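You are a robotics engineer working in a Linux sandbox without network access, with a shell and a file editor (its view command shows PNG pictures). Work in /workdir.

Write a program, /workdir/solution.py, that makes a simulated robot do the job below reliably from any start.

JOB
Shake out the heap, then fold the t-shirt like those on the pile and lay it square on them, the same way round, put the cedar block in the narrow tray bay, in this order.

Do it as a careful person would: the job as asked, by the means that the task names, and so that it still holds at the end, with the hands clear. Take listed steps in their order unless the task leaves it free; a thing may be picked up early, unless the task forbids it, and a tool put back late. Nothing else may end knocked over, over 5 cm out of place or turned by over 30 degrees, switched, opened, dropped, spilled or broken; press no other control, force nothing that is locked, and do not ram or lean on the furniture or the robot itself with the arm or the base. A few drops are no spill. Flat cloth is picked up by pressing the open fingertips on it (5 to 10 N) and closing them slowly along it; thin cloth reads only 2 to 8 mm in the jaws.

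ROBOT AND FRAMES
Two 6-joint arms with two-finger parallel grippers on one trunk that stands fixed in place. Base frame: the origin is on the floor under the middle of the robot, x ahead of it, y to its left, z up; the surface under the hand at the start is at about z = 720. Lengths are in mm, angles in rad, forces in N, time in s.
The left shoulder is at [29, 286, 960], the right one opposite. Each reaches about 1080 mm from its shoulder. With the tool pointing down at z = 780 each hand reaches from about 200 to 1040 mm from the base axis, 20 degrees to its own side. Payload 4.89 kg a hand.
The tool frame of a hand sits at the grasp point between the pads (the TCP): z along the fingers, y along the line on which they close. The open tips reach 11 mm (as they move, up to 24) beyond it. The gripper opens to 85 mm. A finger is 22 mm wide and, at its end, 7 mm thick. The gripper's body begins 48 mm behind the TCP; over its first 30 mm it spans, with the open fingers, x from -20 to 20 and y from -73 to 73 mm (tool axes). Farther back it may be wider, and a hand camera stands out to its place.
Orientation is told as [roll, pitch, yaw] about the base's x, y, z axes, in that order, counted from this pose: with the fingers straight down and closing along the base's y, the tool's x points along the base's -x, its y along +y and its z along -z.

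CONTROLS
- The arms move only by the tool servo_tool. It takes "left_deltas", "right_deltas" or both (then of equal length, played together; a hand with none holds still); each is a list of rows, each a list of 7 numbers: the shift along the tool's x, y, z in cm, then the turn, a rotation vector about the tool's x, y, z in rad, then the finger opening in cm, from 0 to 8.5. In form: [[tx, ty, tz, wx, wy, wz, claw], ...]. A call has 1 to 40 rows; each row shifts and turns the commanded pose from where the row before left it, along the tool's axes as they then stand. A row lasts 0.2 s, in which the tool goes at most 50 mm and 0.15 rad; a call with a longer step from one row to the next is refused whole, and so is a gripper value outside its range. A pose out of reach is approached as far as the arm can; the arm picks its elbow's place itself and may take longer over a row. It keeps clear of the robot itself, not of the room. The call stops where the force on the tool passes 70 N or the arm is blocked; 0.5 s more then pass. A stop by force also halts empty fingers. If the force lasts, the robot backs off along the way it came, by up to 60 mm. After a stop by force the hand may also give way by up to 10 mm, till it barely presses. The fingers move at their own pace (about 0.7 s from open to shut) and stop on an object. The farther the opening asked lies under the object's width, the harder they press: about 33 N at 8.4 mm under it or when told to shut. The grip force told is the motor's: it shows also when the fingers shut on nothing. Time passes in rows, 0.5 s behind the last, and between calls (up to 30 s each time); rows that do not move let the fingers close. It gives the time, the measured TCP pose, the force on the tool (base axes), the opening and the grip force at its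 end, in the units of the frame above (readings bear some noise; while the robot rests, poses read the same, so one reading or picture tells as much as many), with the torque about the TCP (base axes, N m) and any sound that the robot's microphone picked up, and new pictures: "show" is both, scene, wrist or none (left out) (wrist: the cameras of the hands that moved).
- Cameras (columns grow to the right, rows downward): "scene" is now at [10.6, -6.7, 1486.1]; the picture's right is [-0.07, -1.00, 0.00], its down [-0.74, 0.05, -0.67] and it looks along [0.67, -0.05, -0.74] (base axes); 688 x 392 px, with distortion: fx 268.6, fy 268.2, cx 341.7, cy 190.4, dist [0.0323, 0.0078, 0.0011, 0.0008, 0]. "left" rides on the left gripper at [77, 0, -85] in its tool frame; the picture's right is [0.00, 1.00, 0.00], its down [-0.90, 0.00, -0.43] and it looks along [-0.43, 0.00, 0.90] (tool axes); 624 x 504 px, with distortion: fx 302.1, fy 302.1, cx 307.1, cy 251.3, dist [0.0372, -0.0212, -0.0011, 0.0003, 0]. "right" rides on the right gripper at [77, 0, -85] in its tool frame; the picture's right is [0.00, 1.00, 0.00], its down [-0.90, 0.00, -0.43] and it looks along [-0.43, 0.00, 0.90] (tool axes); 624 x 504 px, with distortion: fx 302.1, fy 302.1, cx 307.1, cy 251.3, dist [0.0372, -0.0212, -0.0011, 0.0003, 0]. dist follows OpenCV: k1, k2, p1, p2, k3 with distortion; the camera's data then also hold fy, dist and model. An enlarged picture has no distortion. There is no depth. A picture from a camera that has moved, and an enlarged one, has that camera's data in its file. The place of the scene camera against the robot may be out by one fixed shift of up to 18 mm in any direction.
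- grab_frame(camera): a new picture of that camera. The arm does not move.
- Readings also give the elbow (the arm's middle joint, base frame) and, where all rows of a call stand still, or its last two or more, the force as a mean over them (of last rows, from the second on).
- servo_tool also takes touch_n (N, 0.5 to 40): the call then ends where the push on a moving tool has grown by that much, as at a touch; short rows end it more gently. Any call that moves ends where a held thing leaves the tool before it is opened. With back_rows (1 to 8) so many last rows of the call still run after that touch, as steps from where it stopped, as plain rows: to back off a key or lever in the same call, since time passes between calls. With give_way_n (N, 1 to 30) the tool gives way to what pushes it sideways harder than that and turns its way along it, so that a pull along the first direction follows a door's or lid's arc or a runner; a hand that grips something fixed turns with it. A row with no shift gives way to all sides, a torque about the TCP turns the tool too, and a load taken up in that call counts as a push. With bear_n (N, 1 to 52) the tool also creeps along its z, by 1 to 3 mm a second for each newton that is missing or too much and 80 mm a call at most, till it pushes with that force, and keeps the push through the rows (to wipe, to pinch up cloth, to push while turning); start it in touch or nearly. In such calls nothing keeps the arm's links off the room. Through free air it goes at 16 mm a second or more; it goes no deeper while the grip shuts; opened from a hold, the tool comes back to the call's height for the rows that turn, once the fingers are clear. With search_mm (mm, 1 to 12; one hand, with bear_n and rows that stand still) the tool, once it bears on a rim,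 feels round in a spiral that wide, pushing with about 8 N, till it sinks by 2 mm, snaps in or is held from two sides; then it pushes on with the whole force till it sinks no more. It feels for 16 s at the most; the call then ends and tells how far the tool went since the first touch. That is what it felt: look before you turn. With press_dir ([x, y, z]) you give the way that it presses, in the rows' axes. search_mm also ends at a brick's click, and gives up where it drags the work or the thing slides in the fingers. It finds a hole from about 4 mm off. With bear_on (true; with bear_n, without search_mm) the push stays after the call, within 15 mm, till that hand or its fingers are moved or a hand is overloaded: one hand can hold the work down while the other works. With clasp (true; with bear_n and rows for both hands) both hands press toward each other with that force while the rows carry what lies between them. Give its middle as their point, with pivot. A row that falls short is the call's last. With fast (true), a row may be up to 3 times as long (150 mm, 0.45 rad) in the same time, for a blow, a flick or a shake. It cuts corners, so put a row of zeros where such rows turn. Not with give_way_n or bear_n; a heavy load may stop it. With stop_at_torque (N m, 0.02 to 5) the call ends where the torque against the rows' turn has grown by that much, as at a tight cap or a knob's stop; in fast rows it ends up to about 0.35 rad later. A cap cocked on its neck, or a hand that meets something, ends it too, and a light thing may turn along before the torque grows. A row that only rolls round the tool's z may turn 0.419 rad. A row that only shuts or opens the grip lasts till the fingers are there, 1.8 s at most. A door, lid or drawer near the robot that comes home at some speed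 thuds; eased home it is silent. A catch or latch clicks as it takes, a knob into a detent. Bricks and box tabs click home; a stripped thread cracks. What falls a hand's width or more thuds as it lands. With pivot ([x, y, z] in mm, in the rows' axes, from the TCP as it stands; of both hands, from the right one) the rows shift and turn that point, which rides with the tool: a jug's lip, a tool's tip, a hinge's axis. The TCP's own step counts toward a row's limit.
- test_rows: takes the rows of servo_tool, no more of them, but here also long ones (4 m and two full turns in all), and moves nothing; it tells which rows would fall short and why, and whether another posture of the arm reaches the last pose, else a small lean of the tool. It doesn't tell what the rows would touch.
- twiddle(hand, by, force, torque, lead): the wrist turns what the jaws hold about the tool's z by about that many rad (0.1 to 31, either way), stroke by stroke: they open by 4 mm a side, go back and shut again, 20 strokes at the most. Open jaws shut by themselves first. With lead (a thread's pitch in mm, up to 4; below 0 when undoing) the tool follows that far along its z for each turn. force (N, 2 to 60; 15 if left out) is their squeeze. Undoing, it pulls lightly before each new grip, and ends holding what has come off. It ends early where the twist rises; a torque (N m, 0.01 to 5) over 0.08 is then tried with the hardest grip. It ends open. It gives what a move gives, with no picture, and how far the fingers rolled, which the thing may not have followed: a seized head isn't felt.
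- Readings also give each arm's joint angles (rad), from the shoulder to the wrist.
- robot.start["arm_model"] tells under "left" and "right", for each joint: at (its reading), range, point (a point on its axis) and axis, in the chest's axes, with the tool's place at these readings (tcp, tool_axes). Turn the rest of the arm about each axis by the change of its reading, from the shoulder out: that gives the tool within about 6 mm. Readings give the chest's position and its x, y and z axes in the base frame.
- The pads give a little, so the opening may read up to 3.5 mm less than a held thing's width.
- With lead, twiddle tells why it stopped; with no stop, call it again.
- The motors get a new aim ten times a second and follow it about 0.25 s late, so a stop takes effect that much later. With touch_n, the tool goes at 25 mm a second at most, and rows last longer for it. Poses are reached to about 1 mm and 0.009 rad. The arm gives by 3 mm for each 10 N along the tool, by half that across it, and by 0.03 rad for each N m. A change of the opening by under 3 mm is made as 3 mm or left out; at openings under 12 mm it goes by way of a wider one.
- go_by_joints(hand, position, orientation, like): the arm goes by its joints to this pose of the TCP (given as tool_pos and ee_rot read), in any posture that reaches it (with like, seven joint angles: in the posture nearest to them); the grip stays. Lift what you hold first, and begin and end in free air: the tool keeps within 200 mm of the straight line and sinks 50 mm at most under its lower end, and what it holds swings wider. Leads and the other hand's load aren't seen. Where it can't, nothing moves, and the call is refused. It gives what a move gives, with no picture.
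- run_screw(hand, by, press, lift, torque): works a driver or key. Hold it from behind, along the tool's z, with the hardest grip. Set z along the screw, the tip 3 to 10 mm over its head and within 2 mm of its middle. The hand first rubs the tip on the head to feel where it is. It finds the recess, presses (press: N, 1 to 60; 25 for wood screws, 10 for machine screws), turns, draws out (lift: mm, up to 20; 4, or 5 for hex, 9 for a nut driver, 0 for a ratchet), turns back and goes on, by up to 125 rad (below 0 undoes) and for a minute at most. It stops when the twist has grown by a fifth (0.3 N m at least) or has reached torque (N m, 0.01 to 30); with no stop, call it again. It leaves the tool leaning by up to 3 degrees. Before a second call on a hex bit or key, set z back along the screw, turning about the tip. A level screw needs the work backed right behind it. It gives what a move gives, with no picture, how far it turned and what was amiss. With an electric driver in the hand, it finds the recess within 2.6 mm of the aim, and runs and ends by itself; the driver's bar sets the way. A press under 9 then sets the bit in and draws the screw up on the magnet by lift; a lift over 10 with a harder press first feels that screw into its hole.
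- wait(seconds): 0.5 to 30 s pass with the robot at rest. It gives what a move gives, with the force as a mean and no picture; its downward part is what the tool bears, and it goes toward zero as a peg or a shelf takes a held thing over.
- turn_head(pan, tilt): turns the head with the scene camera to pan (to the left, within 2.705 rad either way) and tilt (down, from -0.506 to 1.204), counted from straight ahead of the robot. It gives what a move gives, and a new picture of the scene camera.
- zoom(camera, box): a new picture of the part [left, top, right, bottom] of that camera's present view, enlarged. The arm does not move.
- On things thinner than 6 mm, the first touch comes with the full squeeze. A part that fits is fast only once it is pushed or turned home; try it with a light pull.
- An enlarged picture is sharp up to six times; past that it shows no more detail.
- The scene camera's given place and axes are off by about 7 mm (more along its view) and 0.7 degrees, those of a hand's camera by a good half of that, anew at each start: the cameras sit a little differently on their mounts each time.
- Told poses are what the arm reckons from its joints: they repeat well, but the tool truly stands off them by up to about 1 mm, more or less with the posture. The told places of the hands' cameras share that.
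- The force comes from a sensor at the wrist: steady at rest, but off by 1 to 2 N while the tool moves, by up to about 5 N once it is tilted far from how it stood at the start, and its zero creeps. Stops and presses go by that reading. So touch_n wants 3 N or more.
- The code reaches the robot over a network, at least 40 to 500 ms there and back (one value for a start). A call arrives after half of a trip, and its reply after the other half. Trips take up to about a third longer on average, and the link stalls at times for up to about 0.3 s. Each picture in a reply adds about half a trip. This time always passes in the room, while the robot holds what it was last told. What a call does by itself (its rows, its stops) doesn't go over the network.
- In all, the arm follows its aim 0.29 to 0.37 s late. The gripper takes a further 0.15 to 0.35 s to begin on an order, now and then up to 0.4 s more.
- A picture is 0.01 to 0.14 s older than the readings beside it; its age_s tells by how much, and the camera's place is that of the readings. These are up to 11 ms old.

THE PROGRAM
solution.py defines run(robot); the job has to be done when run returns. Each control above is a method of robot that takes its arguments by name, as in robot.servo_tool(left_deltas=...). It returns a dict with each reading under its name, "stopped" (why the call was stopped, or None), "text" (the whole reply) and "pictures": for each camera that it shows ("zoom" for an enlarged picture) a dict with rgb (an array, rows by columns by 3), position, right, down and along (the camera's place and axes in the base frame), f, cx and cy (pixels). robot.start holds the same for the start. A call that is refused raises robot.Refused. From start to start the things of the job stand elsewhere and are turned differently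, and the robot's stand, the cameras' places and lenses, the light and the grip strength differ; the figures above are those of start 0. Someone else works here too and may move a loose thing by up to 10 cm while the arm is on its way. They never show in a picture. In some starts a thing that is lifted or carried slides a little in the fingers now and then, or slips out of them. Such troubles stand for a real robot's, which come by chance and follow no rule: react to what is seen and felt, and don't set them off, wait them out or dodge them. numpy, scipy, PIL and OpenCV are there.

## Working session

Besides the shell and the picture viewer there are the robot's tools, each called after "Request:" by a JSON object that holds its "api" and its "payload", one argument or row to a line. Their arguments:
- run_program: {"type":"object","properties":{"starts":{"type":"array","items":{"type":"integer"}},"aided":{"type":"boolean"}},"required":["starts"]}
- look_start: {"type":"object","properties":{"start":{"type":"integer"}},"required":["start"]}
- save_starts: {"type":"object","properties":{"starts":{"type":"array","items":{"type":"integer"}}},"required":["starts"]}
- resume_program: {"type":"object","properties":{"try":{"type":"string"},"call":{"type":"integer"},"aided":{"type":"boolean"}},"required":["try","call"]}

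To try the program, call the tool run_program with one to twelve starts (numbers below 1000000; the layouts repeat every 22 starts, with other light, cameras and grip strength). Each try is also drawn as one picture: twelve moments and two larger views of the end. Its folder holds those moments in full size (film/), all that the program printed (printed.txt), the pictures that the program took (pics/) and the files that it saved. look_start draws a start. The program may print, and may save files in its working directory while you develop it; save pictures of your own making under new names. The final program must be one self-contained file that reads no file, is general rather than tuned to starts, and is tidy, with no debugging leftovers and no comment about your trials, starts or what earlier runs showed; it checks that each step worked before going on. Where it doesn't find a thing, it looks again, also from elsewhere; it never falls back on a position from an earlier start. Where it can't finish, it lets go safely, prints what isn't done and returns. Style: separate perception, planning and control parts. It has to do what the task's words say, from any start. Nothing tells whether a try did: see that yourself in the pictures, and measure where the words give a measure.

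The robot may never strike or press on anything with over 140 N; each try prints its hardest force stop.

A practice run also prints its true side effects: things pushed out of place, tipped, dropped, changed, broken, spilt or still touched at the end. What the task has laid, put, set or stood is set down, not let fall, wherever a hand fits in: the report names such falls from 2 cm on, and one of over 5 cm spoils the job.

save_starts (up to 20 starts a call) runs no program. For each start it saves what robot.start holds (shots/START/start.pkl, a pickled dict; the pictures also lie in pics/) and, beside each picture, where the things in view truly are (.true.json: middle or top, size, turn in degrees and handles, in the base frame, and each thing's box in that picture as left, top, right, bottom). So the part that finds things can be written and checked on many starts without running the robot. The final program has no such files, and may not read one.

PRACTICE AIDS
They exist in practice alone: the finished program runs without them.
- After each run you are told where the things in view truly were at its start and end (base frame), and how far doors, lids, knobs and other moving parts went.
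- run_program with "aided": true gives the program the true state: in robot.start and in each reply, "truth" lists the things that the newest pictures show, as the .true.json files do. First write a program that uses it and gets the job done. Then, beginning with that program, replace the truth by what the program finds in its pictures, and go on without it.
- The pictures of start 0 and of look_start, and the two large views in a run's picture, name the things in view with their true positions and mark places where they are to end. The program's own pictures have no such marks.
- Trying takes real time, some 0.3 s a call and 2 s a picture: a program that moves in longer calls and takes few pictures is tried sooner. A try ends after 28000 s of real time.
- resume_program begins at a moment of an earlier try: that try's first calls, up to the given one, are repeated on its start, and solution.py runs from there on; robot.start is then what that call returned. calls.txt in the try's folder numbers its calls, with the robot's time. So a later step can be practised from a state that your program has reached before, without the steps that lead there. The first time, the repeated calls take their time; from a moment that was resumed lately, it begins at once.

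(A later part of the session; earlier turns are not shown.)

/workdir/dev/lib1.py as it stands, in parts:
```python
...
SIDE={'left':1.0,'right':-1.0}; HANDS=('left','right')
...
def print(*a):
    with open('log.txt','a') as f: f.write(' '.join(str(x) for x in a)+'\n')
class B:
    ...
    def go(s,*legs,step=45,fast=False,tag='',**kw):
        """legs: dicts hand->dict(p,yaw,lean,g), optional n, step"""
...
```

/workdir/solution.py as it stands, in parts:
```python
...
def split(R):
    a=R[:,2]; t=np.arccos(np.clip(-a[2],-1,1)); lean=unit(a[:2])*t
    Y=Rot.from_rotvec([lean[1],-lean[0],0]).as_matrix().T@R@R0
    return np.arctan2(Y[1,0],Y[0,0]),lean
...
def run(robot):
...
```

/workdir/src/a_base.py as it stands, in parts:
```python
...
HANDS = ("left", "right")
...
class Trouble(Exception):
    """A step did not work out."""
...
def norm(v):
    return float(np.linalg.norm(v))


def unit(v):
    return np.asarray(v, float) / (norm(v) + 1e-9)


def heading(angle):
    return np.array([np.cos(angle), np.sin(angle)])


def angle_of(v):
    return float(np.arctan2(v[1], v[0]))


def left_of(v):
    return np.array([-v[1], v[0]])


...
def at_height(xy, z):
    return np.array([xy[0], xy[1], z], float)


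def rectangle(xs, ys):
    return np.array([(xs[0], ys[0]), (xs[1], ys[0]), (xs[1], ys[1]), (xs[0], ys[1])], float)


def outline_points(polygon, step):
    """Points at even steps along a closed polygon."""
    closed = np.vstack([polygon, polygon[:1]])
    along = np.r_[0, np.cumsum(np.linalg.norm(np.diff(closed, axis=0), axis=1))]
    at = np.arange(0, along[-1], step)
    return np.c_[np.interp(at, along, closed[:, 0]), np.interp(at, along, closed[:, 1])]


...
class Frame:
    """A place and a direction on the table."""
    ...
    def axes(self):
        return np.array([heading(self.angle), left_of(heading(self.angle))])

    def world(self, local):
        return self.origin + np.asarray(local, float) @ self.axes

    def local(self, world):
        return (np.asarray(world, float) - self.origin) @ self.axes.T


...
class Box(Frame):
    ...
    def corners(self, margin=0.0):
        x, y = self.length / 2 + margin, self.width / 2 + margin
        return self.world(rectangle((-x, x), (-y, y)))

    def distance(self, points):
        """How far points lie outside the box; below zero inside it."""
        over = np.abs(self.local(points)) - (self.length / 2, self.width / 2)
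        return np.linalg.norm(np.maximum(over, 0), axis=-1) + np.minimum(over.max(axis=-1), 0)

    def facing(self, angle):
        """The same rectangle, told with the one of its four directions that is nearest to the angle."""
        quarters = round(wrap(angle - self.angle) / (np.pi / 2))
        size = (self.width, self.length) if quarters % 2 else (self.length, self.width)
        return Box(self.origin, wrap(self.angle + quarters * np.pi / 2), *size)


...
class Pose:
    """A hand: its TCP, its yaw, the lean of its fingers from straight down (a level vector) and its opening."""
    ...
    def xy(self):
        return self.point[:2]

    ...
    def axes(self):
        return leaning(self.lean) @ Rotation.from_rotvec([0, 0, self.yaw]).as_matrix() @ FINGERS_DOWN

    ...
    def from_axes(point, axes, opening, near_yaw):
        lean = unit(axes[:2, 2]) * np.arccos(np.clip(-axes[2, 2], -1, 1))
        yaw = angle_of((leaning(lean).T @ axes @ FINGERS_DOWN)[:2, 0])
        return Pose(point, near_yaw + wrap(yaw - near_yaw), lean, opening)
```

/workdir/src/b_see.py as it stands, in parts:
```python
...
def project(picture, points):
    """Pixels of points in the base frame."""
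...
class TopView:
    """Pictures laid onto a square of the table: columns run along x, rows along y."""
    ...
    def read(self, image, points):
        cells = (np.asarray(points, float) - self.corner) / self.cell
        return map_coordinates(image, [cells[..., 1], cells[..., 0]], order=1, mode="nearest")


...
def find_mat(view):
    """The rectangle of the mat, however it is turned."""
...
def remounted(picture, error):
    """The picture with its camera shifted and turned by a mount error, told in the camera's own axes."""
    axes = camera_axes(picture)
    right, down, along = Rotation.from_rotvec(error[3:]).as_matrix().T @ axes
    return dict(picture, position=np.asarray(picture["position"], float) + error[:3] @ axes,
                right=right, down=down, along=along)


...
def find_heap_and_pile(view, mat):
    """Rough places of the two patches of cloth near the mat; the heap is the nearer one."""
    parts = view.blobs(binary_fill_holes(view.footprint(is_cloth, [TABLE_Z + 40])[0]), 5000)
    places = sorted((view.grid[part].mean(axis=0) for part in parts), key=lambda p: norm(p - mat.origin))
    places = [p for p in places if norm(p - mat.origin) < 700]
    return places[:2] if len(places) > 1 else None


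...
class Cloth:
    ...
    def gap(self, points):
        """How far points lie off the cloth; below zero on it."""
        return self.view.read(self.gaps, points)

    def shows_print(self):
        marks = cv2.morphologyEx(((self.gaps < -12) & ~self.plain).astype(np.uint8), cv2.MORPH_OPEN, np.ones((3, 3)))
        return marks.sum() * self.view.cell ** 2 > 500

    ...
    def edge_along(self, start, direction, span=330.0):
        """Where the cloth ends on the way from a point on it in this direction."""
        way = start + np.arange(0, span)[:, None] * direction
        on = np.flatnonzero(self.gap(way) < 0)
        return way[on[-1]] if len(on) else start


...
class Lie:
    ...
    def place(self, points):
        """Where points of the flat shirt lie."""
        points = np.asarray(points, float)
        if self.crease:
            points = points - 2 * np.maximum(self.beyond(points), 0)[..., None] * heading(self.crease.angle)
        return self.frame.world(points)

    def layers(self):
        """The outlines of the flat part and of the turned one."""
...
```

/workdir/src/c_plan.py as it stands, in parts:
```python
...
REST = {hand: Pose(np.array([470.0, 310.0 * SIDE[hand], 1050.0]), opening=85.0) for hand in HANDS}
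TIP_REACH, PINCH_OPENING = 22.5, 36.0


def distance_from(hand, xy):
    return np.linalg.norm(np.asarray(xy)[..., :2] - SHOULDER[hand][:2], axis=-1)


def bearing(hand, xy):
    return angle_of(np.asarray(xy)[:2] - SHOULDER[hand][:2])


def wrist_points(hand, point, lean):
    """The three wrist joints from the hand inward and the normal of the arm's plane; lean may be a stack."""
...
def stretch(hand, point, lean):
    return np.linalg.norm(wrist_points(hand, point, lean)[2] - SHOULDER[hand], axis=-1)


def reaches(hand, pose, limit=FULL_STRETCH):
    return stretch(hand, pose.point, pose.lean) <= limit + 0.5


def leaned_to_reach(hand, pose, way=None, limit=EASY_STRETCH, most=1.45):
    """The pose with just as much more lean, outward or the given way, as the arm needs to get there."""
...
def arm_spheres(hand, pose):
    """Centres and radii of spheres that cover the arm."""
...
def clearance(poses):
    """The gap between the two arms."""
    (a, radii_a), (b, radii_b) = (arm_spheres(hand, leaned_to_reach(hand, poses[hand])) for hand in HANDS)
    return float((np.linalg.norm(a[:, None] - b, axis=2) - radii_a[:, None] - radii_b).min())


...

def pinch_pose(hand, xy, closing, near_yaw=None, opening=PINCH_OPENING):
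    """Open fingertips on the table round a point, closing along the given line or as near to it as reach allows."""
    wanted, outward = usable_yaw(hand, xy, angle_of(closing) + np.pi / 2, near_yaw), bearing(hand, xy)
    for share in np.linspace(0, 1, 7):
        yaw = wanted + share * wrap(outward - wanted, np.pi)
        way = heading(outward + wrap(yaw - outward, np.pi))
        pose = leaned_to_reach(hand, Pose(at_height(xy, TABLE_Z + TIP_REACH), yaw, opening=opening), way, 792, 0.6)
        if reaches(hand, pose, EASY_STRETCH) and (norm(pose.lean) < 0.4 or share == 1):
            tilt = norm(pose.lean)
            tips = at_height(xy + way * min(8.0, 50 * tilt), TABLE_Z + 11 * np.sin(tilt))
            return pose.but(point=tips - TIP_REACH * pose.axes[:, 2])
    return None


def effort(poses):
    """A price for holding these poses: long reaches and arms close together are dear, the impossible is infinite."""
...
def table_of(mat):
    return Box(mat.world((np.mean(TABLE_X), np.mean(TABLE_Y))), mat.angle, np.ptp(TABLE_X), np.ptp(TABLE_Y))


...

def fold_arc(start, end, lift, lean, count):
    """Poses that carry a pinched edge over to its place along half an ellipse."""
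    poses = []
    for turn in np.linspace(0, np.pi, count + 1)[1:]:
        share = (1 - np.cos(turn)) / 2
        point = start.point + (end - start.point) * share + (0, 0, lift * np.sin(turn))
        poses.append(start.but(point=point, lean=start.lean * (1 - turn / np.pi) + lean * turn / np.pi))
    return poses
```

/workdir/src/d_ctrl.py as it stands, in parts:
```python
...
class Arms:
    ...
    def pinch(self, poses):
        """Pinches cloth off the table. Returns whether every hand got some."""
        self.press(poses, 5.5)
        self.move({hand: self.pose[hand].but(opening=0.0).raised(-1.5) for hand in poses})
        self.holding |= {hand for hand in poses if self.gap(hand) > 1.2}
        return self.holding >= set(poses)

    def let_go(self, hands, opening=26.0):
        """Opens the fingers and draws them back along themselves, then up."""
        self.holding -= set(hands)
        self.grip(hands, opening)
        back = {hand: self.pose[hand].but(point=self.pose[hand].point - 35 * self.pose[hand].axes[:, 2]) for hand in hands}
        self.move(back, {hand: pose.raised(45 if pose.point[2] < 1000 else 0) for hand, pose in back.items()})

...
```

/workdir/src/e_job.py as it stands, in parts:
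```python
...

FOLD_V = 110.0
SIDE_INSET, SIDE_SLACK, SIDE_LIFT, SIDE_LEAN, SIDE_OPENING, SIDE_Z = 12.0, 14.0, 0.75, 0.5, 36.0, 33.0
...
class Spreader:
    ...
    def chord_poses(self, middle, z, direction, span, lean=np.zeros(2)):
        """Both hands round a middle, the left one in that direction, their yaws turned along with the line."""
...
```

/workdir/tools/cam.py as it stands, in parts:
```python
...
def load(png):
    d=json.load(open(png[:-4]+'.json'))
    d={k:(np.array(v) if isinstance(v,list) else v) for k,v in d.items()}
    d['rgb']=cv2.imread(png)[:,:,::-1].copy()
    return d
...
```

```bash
    def change_hands(self, span):
        """Sets the hem down pointing at the robot, and takes each corner with the other hand."""
        place, arms = self.place, self.arms
        middle, line = place.work.world((265, 0)), place.ahead
        arms.go(*(self.chord_poses(middle + aside * place.across, z, line, span, lean * place.across)
                  for aside, z, lean in ((90, 1200, 0.0), (40, 960, 0.2), (-110, TABLE_Z + 34, 0.5))))
        self.release()
        cloth = place.look_at_cloth(middle)
        tips = [cloth.tip_near(xy, 70) for xy in self.released[::-1]]
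        self.released = None
        if not all(tips):
            raise Trouble("the hem's corners were lost from sight")
        poses = {hand: pinch_pose(hand, tip + 18 * inward, place.across, angle_of(line))
                 for hand, (tip, inward, _) in zip(HANDS, tips)}
        if np.isinf(effort(poses)) or not arms.pinch(poses):
            raise Trouble("the hem's corners could not be taken")


class Folder:
    """Folds the flat shirt into a packet and lays that on the pile."""

    def __init__(self, arms, eyes, place):
        self.arms, self.eyes, self.place = arms, eyes, place

    def fold(self, cloth, lie):
        frame = lie.frame
        outside = self.place.table.distance(frame.world([(HEM_U, BODY_V), (HEM_U, -BODY_V)])).max() + 15
        if outside > 0:
            self.slide(frame, [(60, -100), (60, 100)], -(outside + 15) * heading(frame.angle))
            cloth = self.place.look_at_cloth(frame.world((230, 0)))
            frame = ShirtFit(cloth).flat().frame
        for side in (-1, 1):
            self.fold_side(cloth, frame, side)
            cloth = self.place.look_at_cloth(frame.world((230, 0)))
            if side < 0:
                frame = ShirtFit(cloth).refined(Lie(frame, Frame(np.array([230.0, side * FOLD_V]), side * np.pi / 2))).frame
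        strip = box_around(cloth.points).facing(frame.angle + np.pi)
        self.fold_across(cloth, strip)
        cloth = self.place.look_at_cloth(strip.origin)
        return box_around(cloth.points).facing(strip.angle), cloth

    def slide(self, frame, spots, shift):
        """Drags the shirt over the table under lightly pressing fingertips."""
        arms = self.arms
        poses = {hand: pinch_pose(hand, xy, left_of(heading(bearing(hand, xy))), opening=30.0)
                 for hand, xy in zip(HANDS, frame.world(spots))}
        ends = {hand: pinch_pose(hand, xy, left_of(heading(bearing(hand, xy))), opening=30.0)
                for hand, xy in zip(HANDS, frame.world(spots) + shift)}
        if np.isinf(effort(poses) + effort(ends)):
            raise Trouble("the shirt cannot be slid onto the table")
        arms.press(poses, 3.5)
        arms.go({hand: ends[hand].raised(arms.pose[hand].point[2] - poses[hand].point[2] - 1) for hand in HANDS}, shift=15.0)

    def fold_side(self, cloth, frame, side):
        """Turns a sleeve and that side of the body over onto the back."""
        arms = self.arms
        out = side * left_of(heading(frame.angle))
        spots = [cloth.edge_along(frame.world((u, 0)), out) - inset * out for u, inset in ((150, SIDE_INSET + 6), (440, SIDE_INSET))]
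        choices = [{hand: pinch_pose(hand, xy, out, opening=SIDE_OPENING) for hand, xy in zip(HANDS, order)}
                   for order in (spots, spots[::-1])]
        poses = min(choices, key=effort)
        if np.isinf(effort(poses)) or not arms.pinch(poses):
            raise Trouble("a side of the shirt could not be pinched")
        arcs = {}
        for hand in HANDS:
            start = arms.pose[hand]
            tips = start.xy + TIP_REACH * start.axes[:2, 2]
            radius = (tips - frame.origin) @ out - FOLD_V
            end = at_height(tips - (2 * radius - SIDE_SLACK) * out, TABLE_Z + SIDE_Z)
            end[:2] -= TIP_REACH * leaned_to_reach(hand, Pose(end, lean=SIDE_LEAN * out)).axes[:2, 2]
            arcs[hand] = fold_arc(start, end, SIDE_LIFT * radius, SIDE_LEAN * out, 12)
        arms.go(*({hand: arcs[hand][k] for hand in HANDS} for k in range(12)))
        arms.let_go(HANDS)

    def fold_across(self, cloth, strip):
        """Brings the hem up to the collar, first drawing the strip nearer if the collar is out of reach."""
        arms, up = self.arms, heading(strip.angle)
        poses = {hand: pinch_pose(hand, cloth.edge_along(strip.world((0, 78 * SIDE[hand])), -up) + CROSS_INSET * up, up,
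                                  strip.angle - SIDE[hand] * np.pi / 2) for hand in HANDS}
        if np.isinf(effort(poses)) or not arms.pinch(poses):
            raise Trouble("the hem could not be pinched")
        starts = dict(arms.pose)
        for drawn in range(0, 211, 10):
            ends = {hand: at_height(strip.world((strip.length / 2 - 10 - CROSS_INSET - CROSS_SLACK - drawn, 78 * SIDE[hand])),
                                    TABLE_Z + CROSS_Z) for hand in HANDS}
            if all(distance_from(hand, ends[hand]) < 905 for hand in HANDS):
                break
        if drawn:
            starts = {hand: pose.but(point=pose.point + at_height(-drawn * up, 14)) for hand, pose in starts.items()}
            arms.go({hand: arms.pose[hand].raised(14) for hand in HANDS}, starts, shift=25.0)
        arcs = {hand: fold_arc(starts[hand], ends[hand], CROSS_LIFT * strip.length / 2, -CROSS_LEAN * up, 18) for hand in HANDS}
        arms.go(*({hand: arcs[hand][k] for hand in HANDS} for k in range(18)))
        arms.let_go(HANDS)

    def stack(self, packet, cloth):
        """Takes the packet by its fold, turns its front up and lays it on the pile."""
        arms, place, hand = self.arms, self.place, "right"
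        place.look_at_pile()
        pile, up = place.pile, heading(packet.angle)
        pose = pinch_pose(hand, cloth.edge_along(packet.origin, -up) + CARRY_INSET * up, up, packet.angle + np.pi / 2, CARRY_OPENING)
        arms.travel({"left": REST["left"]})
        if pose is None or not arms.pinch({hand: pose}):
            raise Trouble("the folded shirt could not be pinched")
        start, way = arms.pose[hand], heading(pile.angle)
        top = PILE_Z + packet.length + 25
        arms.go({hand: start.but(point=at_height(start.xy + 110 * up, TABLE_Z + 200))},
                {hand: start.but(point=at_height(start.xy + 170 * up, top + 30))})
        yaw = start.yaw - np.pi + wrap(pile.angle - packet.angle)
        for short in range(0, 200, 10):
            over = leaned_to_reach(hand, Pose(at_height(pile.world((pile.length / 2 - 25 - short, 0)), top), yaw, CARRY_LEAN * way),
                                   way, FULL_STRETCH - 4, 1.3)
            if reaches(hand, over, FULL_STRETCH - 3):
                break
        down = Pose(at_height(pile.world((-packet.length / 2 + 5, 0)), PILE_Z + 28), yaw, CARRY_LEAN * way)
        arms.go({hand: over.raised(20).but(point=over.point + at_height(-25 * way, 20))}, {hand: over})
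        arms.go({hand: down}, shift=25.0)
        arms.let_go([hand], 36.0)
        self.eyes.from_poses({hand: look_pose(hand, pile.origin, 430)})


def run(robot):
    arms = Arms(robot)
    eyes = Eyes(robot, arms)
    try:
        place = Workplace(arms, eyes)
        cloth, lie = Spreader(arms, eyes, place).spread(True)
        folder = Folder(arms, eyes, place)
        folder.stack(*folder.fold(cloth, lie))
    except Trouble as trouble:
        note(f"not done: {trouble}")
E
cd /workdir; cat > dev/t_plan.py <<'E'
import sys,pickle,json,time
sys.path.insert(0,'tools'); from mont import mont
exec(''.join(open(f'src/{n}.py').read() for n in('a_base','b_see','c_plan')))
ims=[]
for s in range(22):
    st=pickle.load(open(f'shots/{s}/start.pkl','rb')); T={t['name']:t for c in('scene','left','right') for t in json.load(open(f'shots/{s}/pics/000_{c}.true.json'))['things']}
    v=TopView([st['pictures']['scene']],(600,0),1000,4.0)
    mat=find_mat(v); hp=find_heap_and_pile(v,mat); m=mat.facing(angle_of(hp[1]-mat.origin)+np.pi/2)
    bay=T['narrow tray bay']; a=np.radians(bay['yaw']+90); tray=Box(np.array(bay['top'][:2])+143*heading(a),a,*TRAY_SIZE)
    b=T['cedar block']; blk=Box(np.array(b['centre'][:2]),np.radians(b['yaw']),70,30)
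    t0=time.time(); w=choose_work_frame(m,tray,blk); e=w.world(outline_points(SHIRT,10))
    print(s,'neck',w.origin.round(),'hem',w.world((462,0)).round(),'ang %.0f'%np.degrees(w.angle-np.pi),'table %.0f tray %.0f block %.0f'%(table_of(m).distance(e).max(),tray.distance(e).min(),blk.distance(e).min()),'hang',[int(distance_from(h,w.world((0,-156*SIDE[h])))) for h in HANDS],'%.1fs'%(time.time()-t0))
    c=v.layer(v.pictures[0],720)[0].copy()
    for poly,col in((w.world(SHIRT),(255,255,0)),(table_of(m).corners(),(0,255,255)),(tray.corners(),(0,0,255))): cv2.polylines(c,[((poly-v.corner)/4).astype(np.int32)],True,col,1)
    if s in(0,1,3,4,7,15,18,21): ims.append(c[::-1,::-1,::-1].transpose(1,0,2)[:400,60:].copy())
mont(ims,'v/a.png',4,0.8)
E
python3 dev/t_plan.py
```

```text
0 neck [964.  17.] hem [502.  17.] ang 0 table -58 tray 38 block 53 hang [937, 946] 1.4s
1 neck [976.  57.] hem [523. 149.] ang -11 table -37 tray 48 block 56 hang [970, 942] 1.3s
2 neck [1050.   10.] hem [588.  10.] ang 0 table -28 tray 40 block 187 hang [1022, 1027] 1.4s
3 neck [1027.  156.] hem [565. 156.] ang 0 table -11 tray 27 block 31 hang [972, 1053] 1.4s
4 neck [953.  90.] hem [491.  90.] ang 0 table -52 tray 149 block 67 hang [909, 960] 1.4s
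5 neck [908.  60.] hem [446.  60.] ang 0 table -58 tray 88 block 60 hang [872, 907] 1.4s
6 neck [976.  64.] hem [523. 156.] ang -11 table -36 tray 63 block 60 hang [968, 944] 1.4s
7 neck [968.  42.] hem [506.  42.] ang 0 table -58 tray 167 block 59 hang [934, 958] 1.4s
8 neck [1005.   65.] hem [543.  65.] ang 0 table -43 tray 38 block 78 hang [965, 1000] 1.4s
9 neck [999. 102.] hem [539.  56.] ang 6 table -42 tray 40 block 45 hang [937, 1022] 1.4s
10 neck [1005.   65.] hem [543.  65.] ang 0 table -43 tray 46 block 73 hang [965, 1000] 1.4s
11 neck [949.  90.] hem [487.  90.] ang 0 table -53 tray 69 block 53 hang [905, 957] 1.4s
12 neck [870. 131.] hem [408. 131.] ang 0 table -58 tray 134 block 55 hang [820, 901] 1.4s
13 neck [990.  46.] hem [528.  46.] ang 0 table -52 tray 48 block 50 hang [955, 980] 1.4s
14 neck [1009.   36.] hem [547.  36.] ang 0 table -43 tray 56 block 101 hang [976, 995] 1.4s
15 neck [989.  52.] hem [527.  52.] ang 0 table -52 tray 137 block 50 hang [952, 980] 1.4s
16 neck [990.  82.] hem [528.  82.] ang 0 table -41 tray 45 block 76 hang [947, 992] 1.4s
17 neck [934.  59.] hem [472.  59.] ang 0 table -58 tray 126 block 51 hang [897, 931] 1.4s
18 neck [1035.  132.] hem [573. 132.] ang 0 table -13 tray 25 block 60 hang [983, 1052] 1.4s
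19 neck [1034.   56.] hem [572.  56.] ang 0 table -28 tray 36 block 134 hang [995, 1025] 1.4s
20 neck [968.  19.] hem [506.  19.] ang 0 table -58 tray 169 block 54 hang [940, 951] 1.4s
21 neck [ 994. -264.] hem [ 541. -356.] ang 11 table 9 tray 272 block 9 hang [1047, 964] 1.4s
```

View /workdir/v/a.png

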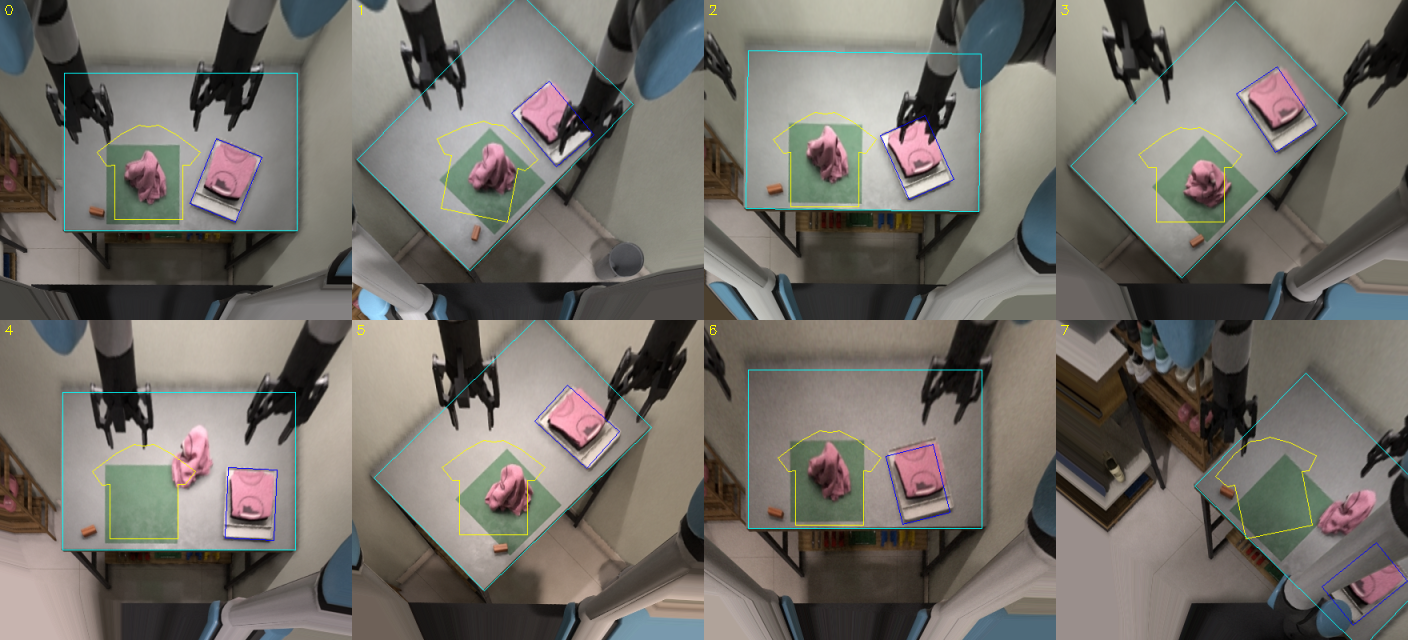

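```bash
cd /workdir; cat > dev/mock.py <<'E'
import sys,pickle,json,time,traceback
exec(''.join(open(f'src/{n}.py').read() for n in('a_base','b_see','c_plan','d_ctrl','e_job')))
class Mock:
    class Refused(Exception): pass
    def __init__(s,n):
        st=pickle.load(open(f'shots/{n}/start.pkl','rb')); T={t['name']:t for c in('scene','left','right') for t in json.load(open(f'shots/{n}/pics/000_{c}.true.json'))['things']}
        s.start=st; v=TopView([st['pictures']['scene']],(600,0),1000,4.0)
        mat=find_mat(v); hp=find_heap_and_pile(v,mat); m=mat.facing(angle_of(hp[1]-mat.origin)+np.pi/2); s.mat=Box(m.origin,m.angle,390,360)
        bay=T['narrow tray bay']; a=np.radians(bay['yaw']+90); s.tray=Box(np.array(bay['top'][:2])+143*heading(a),a,*TRAY_SIZE)
        b=T['cedar block']; s.blk=Box(np.array(b['centre'][:2]),np.radians(b['yaw']),70,30); s.blkz=720
        s.pile=Box(s.tray.world((25,0)),a,244,215); s.cloth=[Box(np.array(T['pink t-shirt']['centre'][:2]),0.3,190,180).corners()]
        s.p={h:np.array(st[h+'_tool_pos'],float) for h in HANDS}; s.R={h:Rotation.from_euler('xyz',st[h+'_ee_rot']).as_matrix()@FINGERS_DOWN for h in HANDS}
        s.g={h:85. for h in HANDS}; s.t=0; s.taut=490; s.scene=dict(st['pictures']['scene']); s.warn={}; s.tag=''; s.carry=None
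        rng=np.random.default_rng(n); s.err={h:rng.normal(0,1,6)*[3,3,3,.006,.006,.006] for h in HANDS}
    def reading(s,stopped=None,pics=None):
        r=dict(time=s.t,stopped=stopped,text='',pictures=pics or {})
        for h in HANDS:
            low=s.p[h][2]+22.5*s.R[h][2,2]-11*abs(s.R[h][2,0])
            r.update({h+'_tool_pos':s.p[h].tolist(),h+'_ee_rot':Rotation.from_matrix(s.R[h]@FINGERS_DOWN).as_euler('xyz').tolist(),h+'_opening':max(s.g[h],4.) if not(s.carry and s.carry[0]==h) else 68.,h+'_finger_force':20,h+'_ft_force':[0,0,max(0,(721.5-low)*3.3)]})
        return r
    def flag(s,k,v): k=s.tag+':'+k; s.warn[k]=max(s.warn.get(k,-1e9),round(float(v),2))
    def servo_tool(s,left_deltas=None,right_deltas=None,fast=False,touch_n=None,**kw):
        D={h:d for h,d in(('left',left_deltas),('right',right_deltas)) if d}; n=len(next(iter(D.values()))); assert 1<=n<=40 and all(len(d)==n for d in D.values())
        for k in range(n):
            for h,d in D.items():
                r=np.array(d[k]); assert norm(r[:3])<=(15 if fast else 5) and norm(r[3:6])<=(.45 if fast else .15) and 0<=r[6]<=8.5,(s.tag,r)
                s.p[h]=s.p[h]+s.R[h]@r[:3]*10; s.R[h]=s.R[h]@Rotation.from_rotvec(r[3:6]).as_matrix(); s.g[h]=r[6]*10
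                if h in GRAB and s.g[h]<66 and norm(s.p[h][:2]-s.blk.origin)<25 and s.p[h][2]<750 and not s.carry: s.carry=(h,s.R[h].T@(at_height(s.blk.origin,s.blkz)-s.p[h]),s.R[h].T@at_height(heading(s.blk.angle),0))
                if s.carry and s.carry[0]==h:
                    if s.g[h]>71: s.carry=None
                    else: q=s.p[h]+s.R[h]@s.carry[1]; s.blk=Box(q[:2],angle_of(s.R[h]@s.carry[2]),70,30); s.blkz=q[2]
            P={h:Pose.from_axes(s.p[h],s.R[h],s.g[h],bearing(h,s.p[h])) for h in HANDS}; s.t+=.2
            for h in D:
                if (v:=stretch(h,P[h].point,P[h].lean))>813: s.flag(h[0]+' reach',v)
                nrm=wrist_points(h,P[h].point,P[h].lean)[3]
                roll=np.arctan2(-(s.R[h][:,0]@nrm),s.R[h][:,1]@nrm)
                if abs(roll)>2.95: s.flag(h[0]+' roll',abs(roll))
                if (v:=abs(s.R[h][:,2]@nrm))>.93: s.flag(h[0]+' singular',v)
                c,rad=arm_spheres(h,P[h]); L=s.mat.local(c[:,:2])
                if (v:=(720-c[:,2]+rad)[table_of(s.mat).distance(c[:,:2])<20].max(initial=-99))>0: s.flag(h[0]+' table',v)
                if (v:=(TABLE_Y[0]-L[:,1]+rad).max())>-15: s.flag(h[0]+' wall',v)
                if (v:=(L[:,0]+rad-TABLE_X[1]).max())>-15: s.flag(h[0]+' backwall',v)
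                tip=s.p[h]+22*s.R[h][:,2]
                if tip[2]<745 and s.blk.distance(tip[:2])<22 and h not in GRAB: s.flag(h[0]+' block',22-s.blk.distance(tip[:2]))
                if tip[2]<740 and s.tray.distance(tip[:2])<22 and h not in GRAB: s.flag(h[0]+' tray',22-s.tray.distance(tip[:2]))
            if (v:=clearance(P))<0: s.flag('arms',-v)
            if touch_n and len(D)==2 and norm(s.p['left']-s.p['right'])>s.taut: return s.reading('touch')
            if touch_n and s.carry and s.blkz<(724.5 if s.tray.distance(s.blk.origin)<0 else 720.5): return s.reading('touch')
        s.t+=.8; return s.reading()
    def render(s,c,true):
        im=np.full(c['rgb'].shape,150,np.uint8)
        def poly(xy,z,col,t=0):
            q=outline_points(np.asarray(xy),10); q=np.c_[q,np.full(len(q),z)]; q=q[(q-true['position'])@true['along']>30]
            if len(q)<3: return
            u=(np.clip(project(true,q),-3000,3000)*16).astype(np.int32)
            cv2.polylines(im,[u],True,col,t,cv2.LINE_AA,4) if t else cv2.fillPoly(im,[u],col,cv2.LINE_AA,4)
        poly(s.mat.corners(),720,(85,120,100)); poly(s.tray.corners(-2),736,(230,230,230),2); poly(s.tray.world(rectangle((-173,-114),(-120,120))),736,(230,230,230),2)
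        poly(s.pile.corners(),757,(200,120,140)); poly(s.pile.world(rectangle((-100,-60),(-35,35))),757,(60,60,60))
        for z in np.arange(0,23,2): poly(s.blk.corners(),s.blkz+z,(150,90,60))
        for p in s.cloth: poly(p,723,(200,120,140))
        return dict(c,rgb=im)
    def grab_frame(s,camera):
        if camera=='scene': return s.reading(pics={'scene':s.render(s.scene,s.scene)})
        R=s.R[camera]; c=dict(s.start['pictures'][camera],position=s.p[camera]+R@[77,0,-85],right=R@[0,1,0],down=R@unit([-.9,0,-.43]),along=R@unit([-.43,0,.9]))
        return s.reading(pics={camera:s.render(c,remounted(c,s.err[camera]))})
    def turn_head(s,pan,tilt): return s.grab_frame('scene')
    def zoom(s,camera,box): return s.reading(pics={'zoom':s.scene})
    def wait(s,seconds): s.t+=seconds; return s.reading()
GRAB=set()
def hook(cls,name,before=None,after=None):
    if not hasattr(cls,name): return
    f=getattr(cls,name)
    def g(self,*a,**k):
        old=M.tag; M.tag=name; SEQ.append(name[:9]); before and before(self,*a,**k); r=f(self,*a,**k); after and after(self,*a,**k); M.tag=old; return r
    setattr(cls,name,g)
def setc(*p): M.cloth=[x for x in p if x is not None]
exec(open('dev/mockhooks.py').read())
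for n in map(int,sys.argv[1:]):
    M=Mock(n); SEQ=[]; GRAB.clear(); t0=time.time()
    try: run(M)
    except Exception: traceback.print_exc()
    print(n,'t=%.0f cpu=%.0f'%(M.t,time.time()-t0),'last',SEQ[-1:],len(SEQ),M.warn,'blk',M.tray.local(M.blk.origin).round(),flush=True)
E
cat > dev/mockhooks.py <<'E'
def after_trail(s,hand):
    w=SIDE[hand]*s.place.across; f=Frame(s.place.work.world((270,0)),angle_of(w))
    setc(f.world([(-150,40),(-100,90),(100,80),(250,0),(100,-80),(-120,-70),(-90,0)]))
def after_pair(s):
    L=Lie(Frame(s.place.work.world((-45,0)),s.place.work.angle),Frame(np.array([125.,0]),np.pi)); setc(*L.layers())
def after_toward(s,span):
    m=np.mean(s.released,axis=0); M.frame=Frame(m+455*s.place.ahead,s.place.work.angle); setc(M.frame.world(SHIRT)); M.sides=[]
def before_change(s,span):
    f=Frame(s.place.work.world((265,0))-125*s.place.across,angle_of(s.place.across)); setc(f.world(rectangle((0,260),(-168,168))))
def after_slide(s,frame,spots,shift): M.frame=Frame(M.frame.origin+shift,M.frame.angle); setc(M.frame.world(SHIRT))
def after_side(s,cloth,frame,side):
    M.sides.append(side)
    setc(*Lie(M.frame,Frame(np.array([230.,side*108]),side*np.pi/2)).layers()) if len(M.sides)%2 else setc(M.frame.world(rectangle((-10,462),(-108,108))))
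def after_across(s,cloth,strip):
    top=np.mean([s.arms.pose[h].xy for h in HANDS],axis=0); setc(Frame(top,strip.angle).world(rectangle((-215,25),(-108,108))))
hook(Workplace,'calibrate',after=lambda s:print('   cal',[np.abs((s.eyes.errors[h]-M.err[h])*[1,1,1,500,500,500]).max().round(1) for h in HANDS],(s.mat.origin-M.mat.origin).round(1)) if len(sys.argv)<5 else 0)
for n in('look_at_pile','look_at_cloth'): hook(Workplace,n)
for n in('take_heap','take_tip','take_tail','take_pair','put_down'): hook(Spreader,n)
hook(Spreader,'trail',after=after_trail); hook(Spreader,'lay_pair',lambda s:setattr(M,'taut',490),after_pair); hook(Spreader,'lay_by_hem',lambda s:setattr(M,'taut',312))
hook(Spreader,'lay_toward_robot',after=after_toward); hook(Spreader,'change_hands',before_change)
hook(Folder,'slide',after=after_slide); hook(Folder,'fold_side',after=after_side); hook(Folder,'fold_across',after=after_across); hook(Folder,'stack',after=lambda s,*a,**k:setc())
E
python3 dev/mock.py 0 1 3
```

```text
   cal [np.float64(0.7), np.float64(0.6)] [-0.2 -0. ]
0 t=212 cpu=5 last ['look_at_p'] 24 {} blk [-390.  541.]
   cal [np.float64(0.8), np.float64(1.0)] [-0.2  0.1]
1 t=218 cpu=5 last ['look_at_p'] 24 {'lay_pair:r tray': 7.03} blk [-174.  650.]
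   cal [np.float64(1.0), np.float64(1.3)] [0.1 0.1]
not done: the shirt cannot be slid onto the table
3 t=137 cpu=4 last ['slide'] 17 {} blk [130. 708.]
```

```bash
cd /workdir; sed -i 's/\[(60, -100), (60, 100)\]/[(115, -120), (115, 120)]/; s/at_height(-drawn \* up, 14)/at_height(-drawn * up, 36)/; s/arms.pose\[hand\].raised(14) for hand in HANDS}, starts/arms.pose[hand].raised(36) for hand in HANDS}, starts/' src/e_job.py; (python3 dev/mock.py 2 3 4 5 6 7 8 9 10 11 > /tmp/m1 2>&1 & python3 dev/mock.py 12 13 14 15 16 17 18 19 20 21 > /tmp/m2 2>&1; wait); cat /tmp/m1 /tmp/m2
cat > dev/debug.py <<'E'

# ======== debug layer (not part of the final program)
import pickle as _pk, time as _tm, traceback as _tb
_S={'n':0,'t0':_tm.time(),'truth':None}
def note(*a):
    with open('log.txt','a') as f: f.write(' '.join(str(x) for x in a)+'\n')
class _Spy:
    def __init__(s,r): s._r=r; s.start=r.start; s.Refused=r.Refused; _S['calls']=0; _S['time']=r.start['time']; s.keep(r.start)
    def keep(s,o):
        for t in o.get('truth') or []: _S.setdefault('T',{})[t['name']]=t
    def __getattr__(s,k):
        f=getattr(s._r,k)
        def g(**kw):
            o=f(**kw); _S['calls']+=1; _S['time']=o.get('time',_S['time']); s.keep(o)
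            if k=='servo_tool':
                with open('moves.txt','a') as m: m.write('%d t%.1f n%d %s %s\n'%(_S['calls'],o['time'],len(kw.get('left_deltas') or kw.get('right_deltas')),' '.join('%s%s F%s o%.1f g%.0f'%(h[0].upper(),np.round(o[h+'_tool_pos']).astype(int).tolist(),o[h+'_ft_force'],o[h+'_opening'],o[h+'_finger_force']) for h in HANDS if h+'_deltas' in kw),(o['stopped'] or '')[:90]+' '.join(l for l in o['text'].split('\n') if 'reach' in l or 'short' in l or 'sound' in l or 'heard' in l)[:200]))
            return o
        return g
def _wrap(cls,name,after=None,quiet=False):
    if not hasattr(cls,name): return
    f=getattr(cls,name)
    def g(self,*a,**k):
        if not quiet: note('> %s c%d t%.0f r%.0f'%(name,_S['calls'],_S['time'],_tm.time()-_S['t0']))
        r=f(self,*a,**k)
        if after: after(self,r,*a,**k)
        return r
    setattr(cls,name,g)
_fc=find_cloth
def find_cloth(view,table,tray,*a,**k):
    c=_fc(view,table,tray,*a,**k); _S['n']+=1
    t=_S.get('T',{}).get('pink t-shirt')
    rec=dict(pics=[{k:(v if k!='rgb' else cv2.imencode('.jpg',v[:,:,::-1],[1,97])[1]) for k,v in p.items()} for p in view.pictures],centre=view.corner+len(view.grid)*view.cell/2,reach=len(view.grid)*view.cell/2,table=table.__dict__,tray=tray.__dict__,truth=t,call=_S['calls'],released=_S.get('rel'))
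    _pk.dump(rec,open('look%02d.pkl'%_S['n'],'wb'))
    note('  look%d c%d area %s'%(_S['n'],_S['calls'],c and round(c.area/1000)),'cut' if c and c.cut_off else '',t and 'open %.2f top %.0f'%(t['lies_open'],t['top_z']-720))
    return c
def _place(s,r,*a):
    T=_S.get('T',{})
    note('  cal',{h:(e*[1,1,1,500,500,500]).round(1).tolist() for h,e in s.eyes.errors.items()},'mat',s.mat.origin.round(),round(s.mat.length),round(s.mat.width),'work',s.work.origin.round(),round(s.work.angle,2))
    note('  pile',s.pile.origin.round(),round(np.degrees(s.pile.angle)),round(s.pile.length),round(s.pile.width),'bay',s.tray.world((-143,0)).round(),T.get('narrow tray bay',{}).get('top'),T.get('folded pink t-shirt',{}).get('centre'),'block',s.block and s.block.origin.round(),T.get('cedar block',{}).get('centre'))
    _pk.dump(dict(err=s.eyes.errors,**{k:(v.__dict__ if isinstance(v,Frame) else v) for k,v in s.__dict__.items() if k not in('arms','eyes')}),open('place.pkl','wb'))
_wrap(Workplace,'__init__',_place)
for _n in('take_heap','take_tip','take_tail','take_pair','put_down','trail','lay_pair','lay_by_hem','lay_toward_robot','change_hands'): _wrap(Spreader,_n)
_wrap(Spreader,'hang',lambda s,r,*a,**k:note('  span',round(r)),True)
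_wrap(Spreader,'release',lambda s,r:_S.update(rel=s.released),True)
_wrap(ShirtFit,'flat',lambda s,r:note('  flat %.3f'%r.misfit,r.frame.origin.round(),round(np.degrees(r.frame.angle)),'print',s.cloth.shows_print()),True)
_wrap(ShirtFit,'creased',lambda s,r,h:r and note('  creased %.3f'%r.misfit,r.crease.origin.round(),round(np.degrees(r.crease.angle))),True)
_wrap(Arms,'pinch',lambda s,r,p:note('  pinch',{h[0]:(s.gap(h),p[h].xy.round().tolist(),round(norm(p[h].lean),2)) for h in p}),True)
for _n in('slide','fold_side','fold_across','stack'): _wrap(Folder,_n)
_hp=hangs_print_toward
def hangs_print_toward(*a):
    r=_hp(*a); note('  print toward',r); return r
_run=run
def run(robot):
    try:
        if '_variant' in globals(): _variant(robot)
        globals().get('_experiment',_run)(_Spy(robot))
    except Exception: note(_tb.format_exc())
    note('end c%d t%.0f r%.0f'%(_S['calls'],_S['time'],_tm.time()-_S['t0']))
E
cat > build.sh <<'E'
#!/bin/bash
cd /workdir; cat src/a_base.py src/b_see.py src/c_plan.py src/d_ctrl.py src/e_job.py "$@" > solution.py; python3 -c "import solution" && wc -l solution.py
E
chmod +x build.sh; ./build.sh dev/debug.py
```

```text
2 t=220 cpu=5 last ['look_at_p'] 24 {'change_hands:arms': 10.11, 'fold_side:arms': 25.82, 'look_at_cloth:arms': 6.23} blk [-161.  807.]
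3 t=232 cpu=6 last ['look_at_p'] 26 {'fold_side:arms': 36.5} blk [130. 708.]
4 t=212 cpu=5 last ['look_at_p'] 24 {} blk [-321.  706.]
5 t=214 cpu=5 last ['look_at_p'] 24 {} blk [-389.  604.]
6 t=219 cpu=5 last ['look_at_p'] 24 {} blk [-58. 702.]
7 t=216 cpu=6 last ['look_at_p'] 24 {} blk [-184.  797.]
8 t=218 cpu=6 last ['look_at_p'] 24 {'fold_side:arms': 6.08} blk [-205.  660.]
9 t=213 cpu=5 last ['look_at_p'] 24 {'fold_side:arms': 19.62, 'look_at_cloth:arms': 4.5} blk [-156.  648.]
10 t=217 cpu=5 last ['look_at_p'] 24 {'fold_side:arms': 5.76} blk [-227.  678.]
11 t=211 cpu=5 last ['look_at_p'] 24 {} blk [-93. 675.]
12 t=214 cpu=5 last ['look_at_p'] 24 {'change_hands:arms': 20.76, 'stack:r wall': 12.68} blk [-116.  787.]
13 t=214 cpu=5 last ['look_at_p'] 24 {} blk [-300.  638.]
14 t=217 cpu=6 last ['look_at_p'] 24 {'fold_side:arms': 2.92} blk [-240.  705.]
15 t=213 cpu=5 last ['look_at_p'] 24 {} blk [-116.  717.]
16 t=217 cpu=6 last ['look_at_p'] 24 {'fold_side:arms': 1.87} blk [-109.  723.]
17 t=214 cpu=5 last ['look_at_p'] 24 {} blk [-152.  760.]
18 t=229 cpu=6 last ['look_at_p'] 26 {'fold_side:arms': 41.07, 'look_at_cloth:arms': 0.14} blk [ 22. 727.]
19 t=218 cpu=5 last ['look_at_p'] 24 {'fold_side:arms': 22.84} blk [-188.  735.]
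20 t=217 cpu=5 last ['look_at_p'] 24 {} blk [-283.  747.]
spreading goes on after: the hem's corners could not be taken
spreading goes on after: the hem's corners could not be taken
spreading goes on after: the hem's corners could not be taken
spreading goes on after: the hem's corners could not be taken
spreading goes on after: the hem's corners could not be taken
spreading goes on after: the hem's corners could not be taken
spreading goes on after: the hem's corners could not be taken
not done: the shirt could not be spread flat
21 t=562 cpu=11 last ['put_down'] 81 {'trail:l reach': 907.51, 'change_hands:l reach': 935.34, 'change_hands:l table': 12.44, 'look_at_cloth:l reach': 895.53} blk [-250.  782.]
1364 solution.py
```

```bash
cd /workdir; python3 - <<'E'
s=open('src/c_plan.py').read()
s=s.replace("def pinch_pose(hand, xy, closing, near_yaw=None, opening=PINCH_OPENING):","def pinch_pose(hand, xy, closing, near_yaw=None, opening=PINCH_OPENING, least_lean=0.0):")
s=s.replace("Pose(at_height(xy, TABLE_Z + TIP_REACH), yaw, opening=opening), way, 792, 0.6)","Pose(at_height(xy, TABLE_Z + TIP_REACH), yaw, least_lean * way, opening), way, 792, 0.6)")
s=s.replace("(norm(pose.lean) < 0.4 or share == 1)","(norm(pose.lean) < 0.46 or share == 1)")
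a=s.index("def fold_arc")
s=s[:a]+'''def fold_arc(hand, start, end, lift, lean, count):
    """Poses that carry the fingertips from a pinch over to an end point along half an ellipse, leaning as they go."""
    poses, tips = [], start.point + TIP_REACH * start.axes[:, 2]
    for turn in np.linspace(0, np.pi, count + 1)[1:]:
        point = tips + (end - tips) * (1 - np.cos(turn)) / 2 + (0, 0, lift * np.sin(turn))
        pose = leaned_to_reach(hand, Pose(point + (0, 0, TIP_REACH), start.yaw, start.lean + lean * turn / np.pi))
        poses.append(pose.but(point=point - TIP_REACH * pose.axes[:, 2]))
    return poses


def plan_side_fold(frame, side, sleeve, hem):
    """The pinches and the legs that turn one side of the shirt over, the hand at the hem leaning out of the way."""
    out, plans = side * left_of(heading(frame.angle)), []
    for near in HANDS:
        for away, over in ((0.0, 1), (0.15, 1), (0.3, 1), (0.3, 0.4), (0.45, 0.4), (0.45, 0)):
            spots = {near: hem, OTHER[near]: sleeve}
            poses = {hand: pinch_pose(hand, xy, out, None, SIDE_OPENING, away * (hand == near)) for hand, xy in spots.items()}
            if np.isinf(effort(poses)):
                continue
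            arcs = {}
            for hand, xy in spots.items():
                radius = (xy - frame.origin) @ out - FOLD_V
                end = at_height(xy - (2 * radius - SIDE_SLACK) * out, TABLE_Z + SIDE_Z)
                arcs[hand] = fold_arc(hand, poses[hand], end, SIDE_LIFT * radius, SIDE_LEAN * out * (1 if hand == near else over), 12)
            legs = [{hand: arcs[hand][k] for hand in HANDS} for k in range(12)]
            gap = min(map(clearance, legs[2::3]))
            if gap > -10 and all(reaches(hand, arcs[hand][-1]) for hand in HANDS):
                plans.append((effort(poses) + 400 * away + 100 * (1 - over) + 40 * max(15 - gap, 0), poses, legs))
    if not plans:
        raise Trouble("a side of the shirt is out of reach")
    return min(plans, key=lambda plan: plan[0])[1:]


'''
s=s.replace("TIP_REACH, PINCH_OPENING = 22.5, 36.0\n","""TIP_REACH, PINCH_OPENING = 22.5, 36.0
FOLD_V = 110.0
SIDE_INSET, SIDE_SLACK, SIDE_LIFT, SIDE_LEAN, SIDE_OPENING, SIDE_Z = 12.0, 14.0, 0.75, 0.5, 36.0, 12.0
CROSS_INSET, CROSS_SLACK, CROSS_LIFT, CROSS_LEAN, CROSS_Z = 12.0, 14.0, 0.7, 0.5, 22.0
CARRY_INSET, CARRY_OPENING, CARRY_LEAN = 12.0, 50.0, 0.9
""")
open('src/c_plan.py','w').write(s)
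s=open('src/e_job.py').read()
a=s.index("FOLD_V ="); b=s.index("def note")
s=s[:a]+s[b:]
a=s.index("        arms = self.arms\n        out = side"); b=s.index("    def fold_across")
s=s[:a]+'''        out = side * left_of(heading(frame.angle))
        sleeve, hem = (cloth.edge_along(frame.world((u, 0)), out) - inset * out
                       for u, inset in ((150, SIDE_INSET + 6), (440, SIDE_INSET)))
        poses, legs = plan_side_fold(frame, side, sleeve, hem)
        if not self.arms.pinch(poses):
            raise Trouble("a side of the shirt could not be pinched")
        self.arms.go(*legs)
        self.arms.let_go(HANDS)

'''+s[b:]
s=s.replace("fold_arc(starts[hand], ends[hand],","fold_arc(hand, starts[hand], ends[hand],")
s=s.replace("""        arms.go(*(self.chord_poses(middle + aside * place.across, z, line, span, lean * place.across)
""","""        arms.go(*(self.chord_poses(middle + aside * place.across, z, line, span, lean * place.across + 0.3 * line)
""")
open('src/e_job.py','w').write(s)
E
python3 dev/mock.py 2 3 9 12 18 19
cat > dev/var1.py <<'E'
def _variant(robot):
    global SIDE_INSET,SIDE_OPENING,SIDE_LEAN,SIDE_LIFT,CARRY_LEAN
    k=int(abs(robot.start['left_tool_pos'][0]*10+robot.start['left_tool_pos'][1]*10))%3
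    if k==1: SIDE_INSET,SIDE_OPENING=8.0,26.0
    if k==2: SIDE_LEAN,SIDE_LIFT=0.15,0.55
    note('variant',k)
E
./build.sh dev/debug.py dev/var1.py
```

```text
2 t=223 cpu=6 last ['look_at_p'] 24 {'change_hands:arms': 8.65, 'change_hands:l reach': 813.07, 'change_hands:l table': 22.48, 'look_at_cloth:arms': 10.59} blk [-161.  807.]
3 t=229 cpu=6 last ['look_at_p'] 26 {} blk [130. 708.]
9 t=214 cpu=6 last ['look_at_p'] 24 {} blk [-156.  648.]
12 t=214 cpu=6 last ['look_at_p'] 24 {'stack:r wall': 12.68} blk [-116.  787.]
18 t=226 cpu=6 last ['look_at_p'] 26 {} blk [ 22. 727.]
19 t=219 cpu=6 last ['look_at_p'] 24 {'change_hands:arms': 1.91} blk [-188.  735.]
1381 solution.py
```

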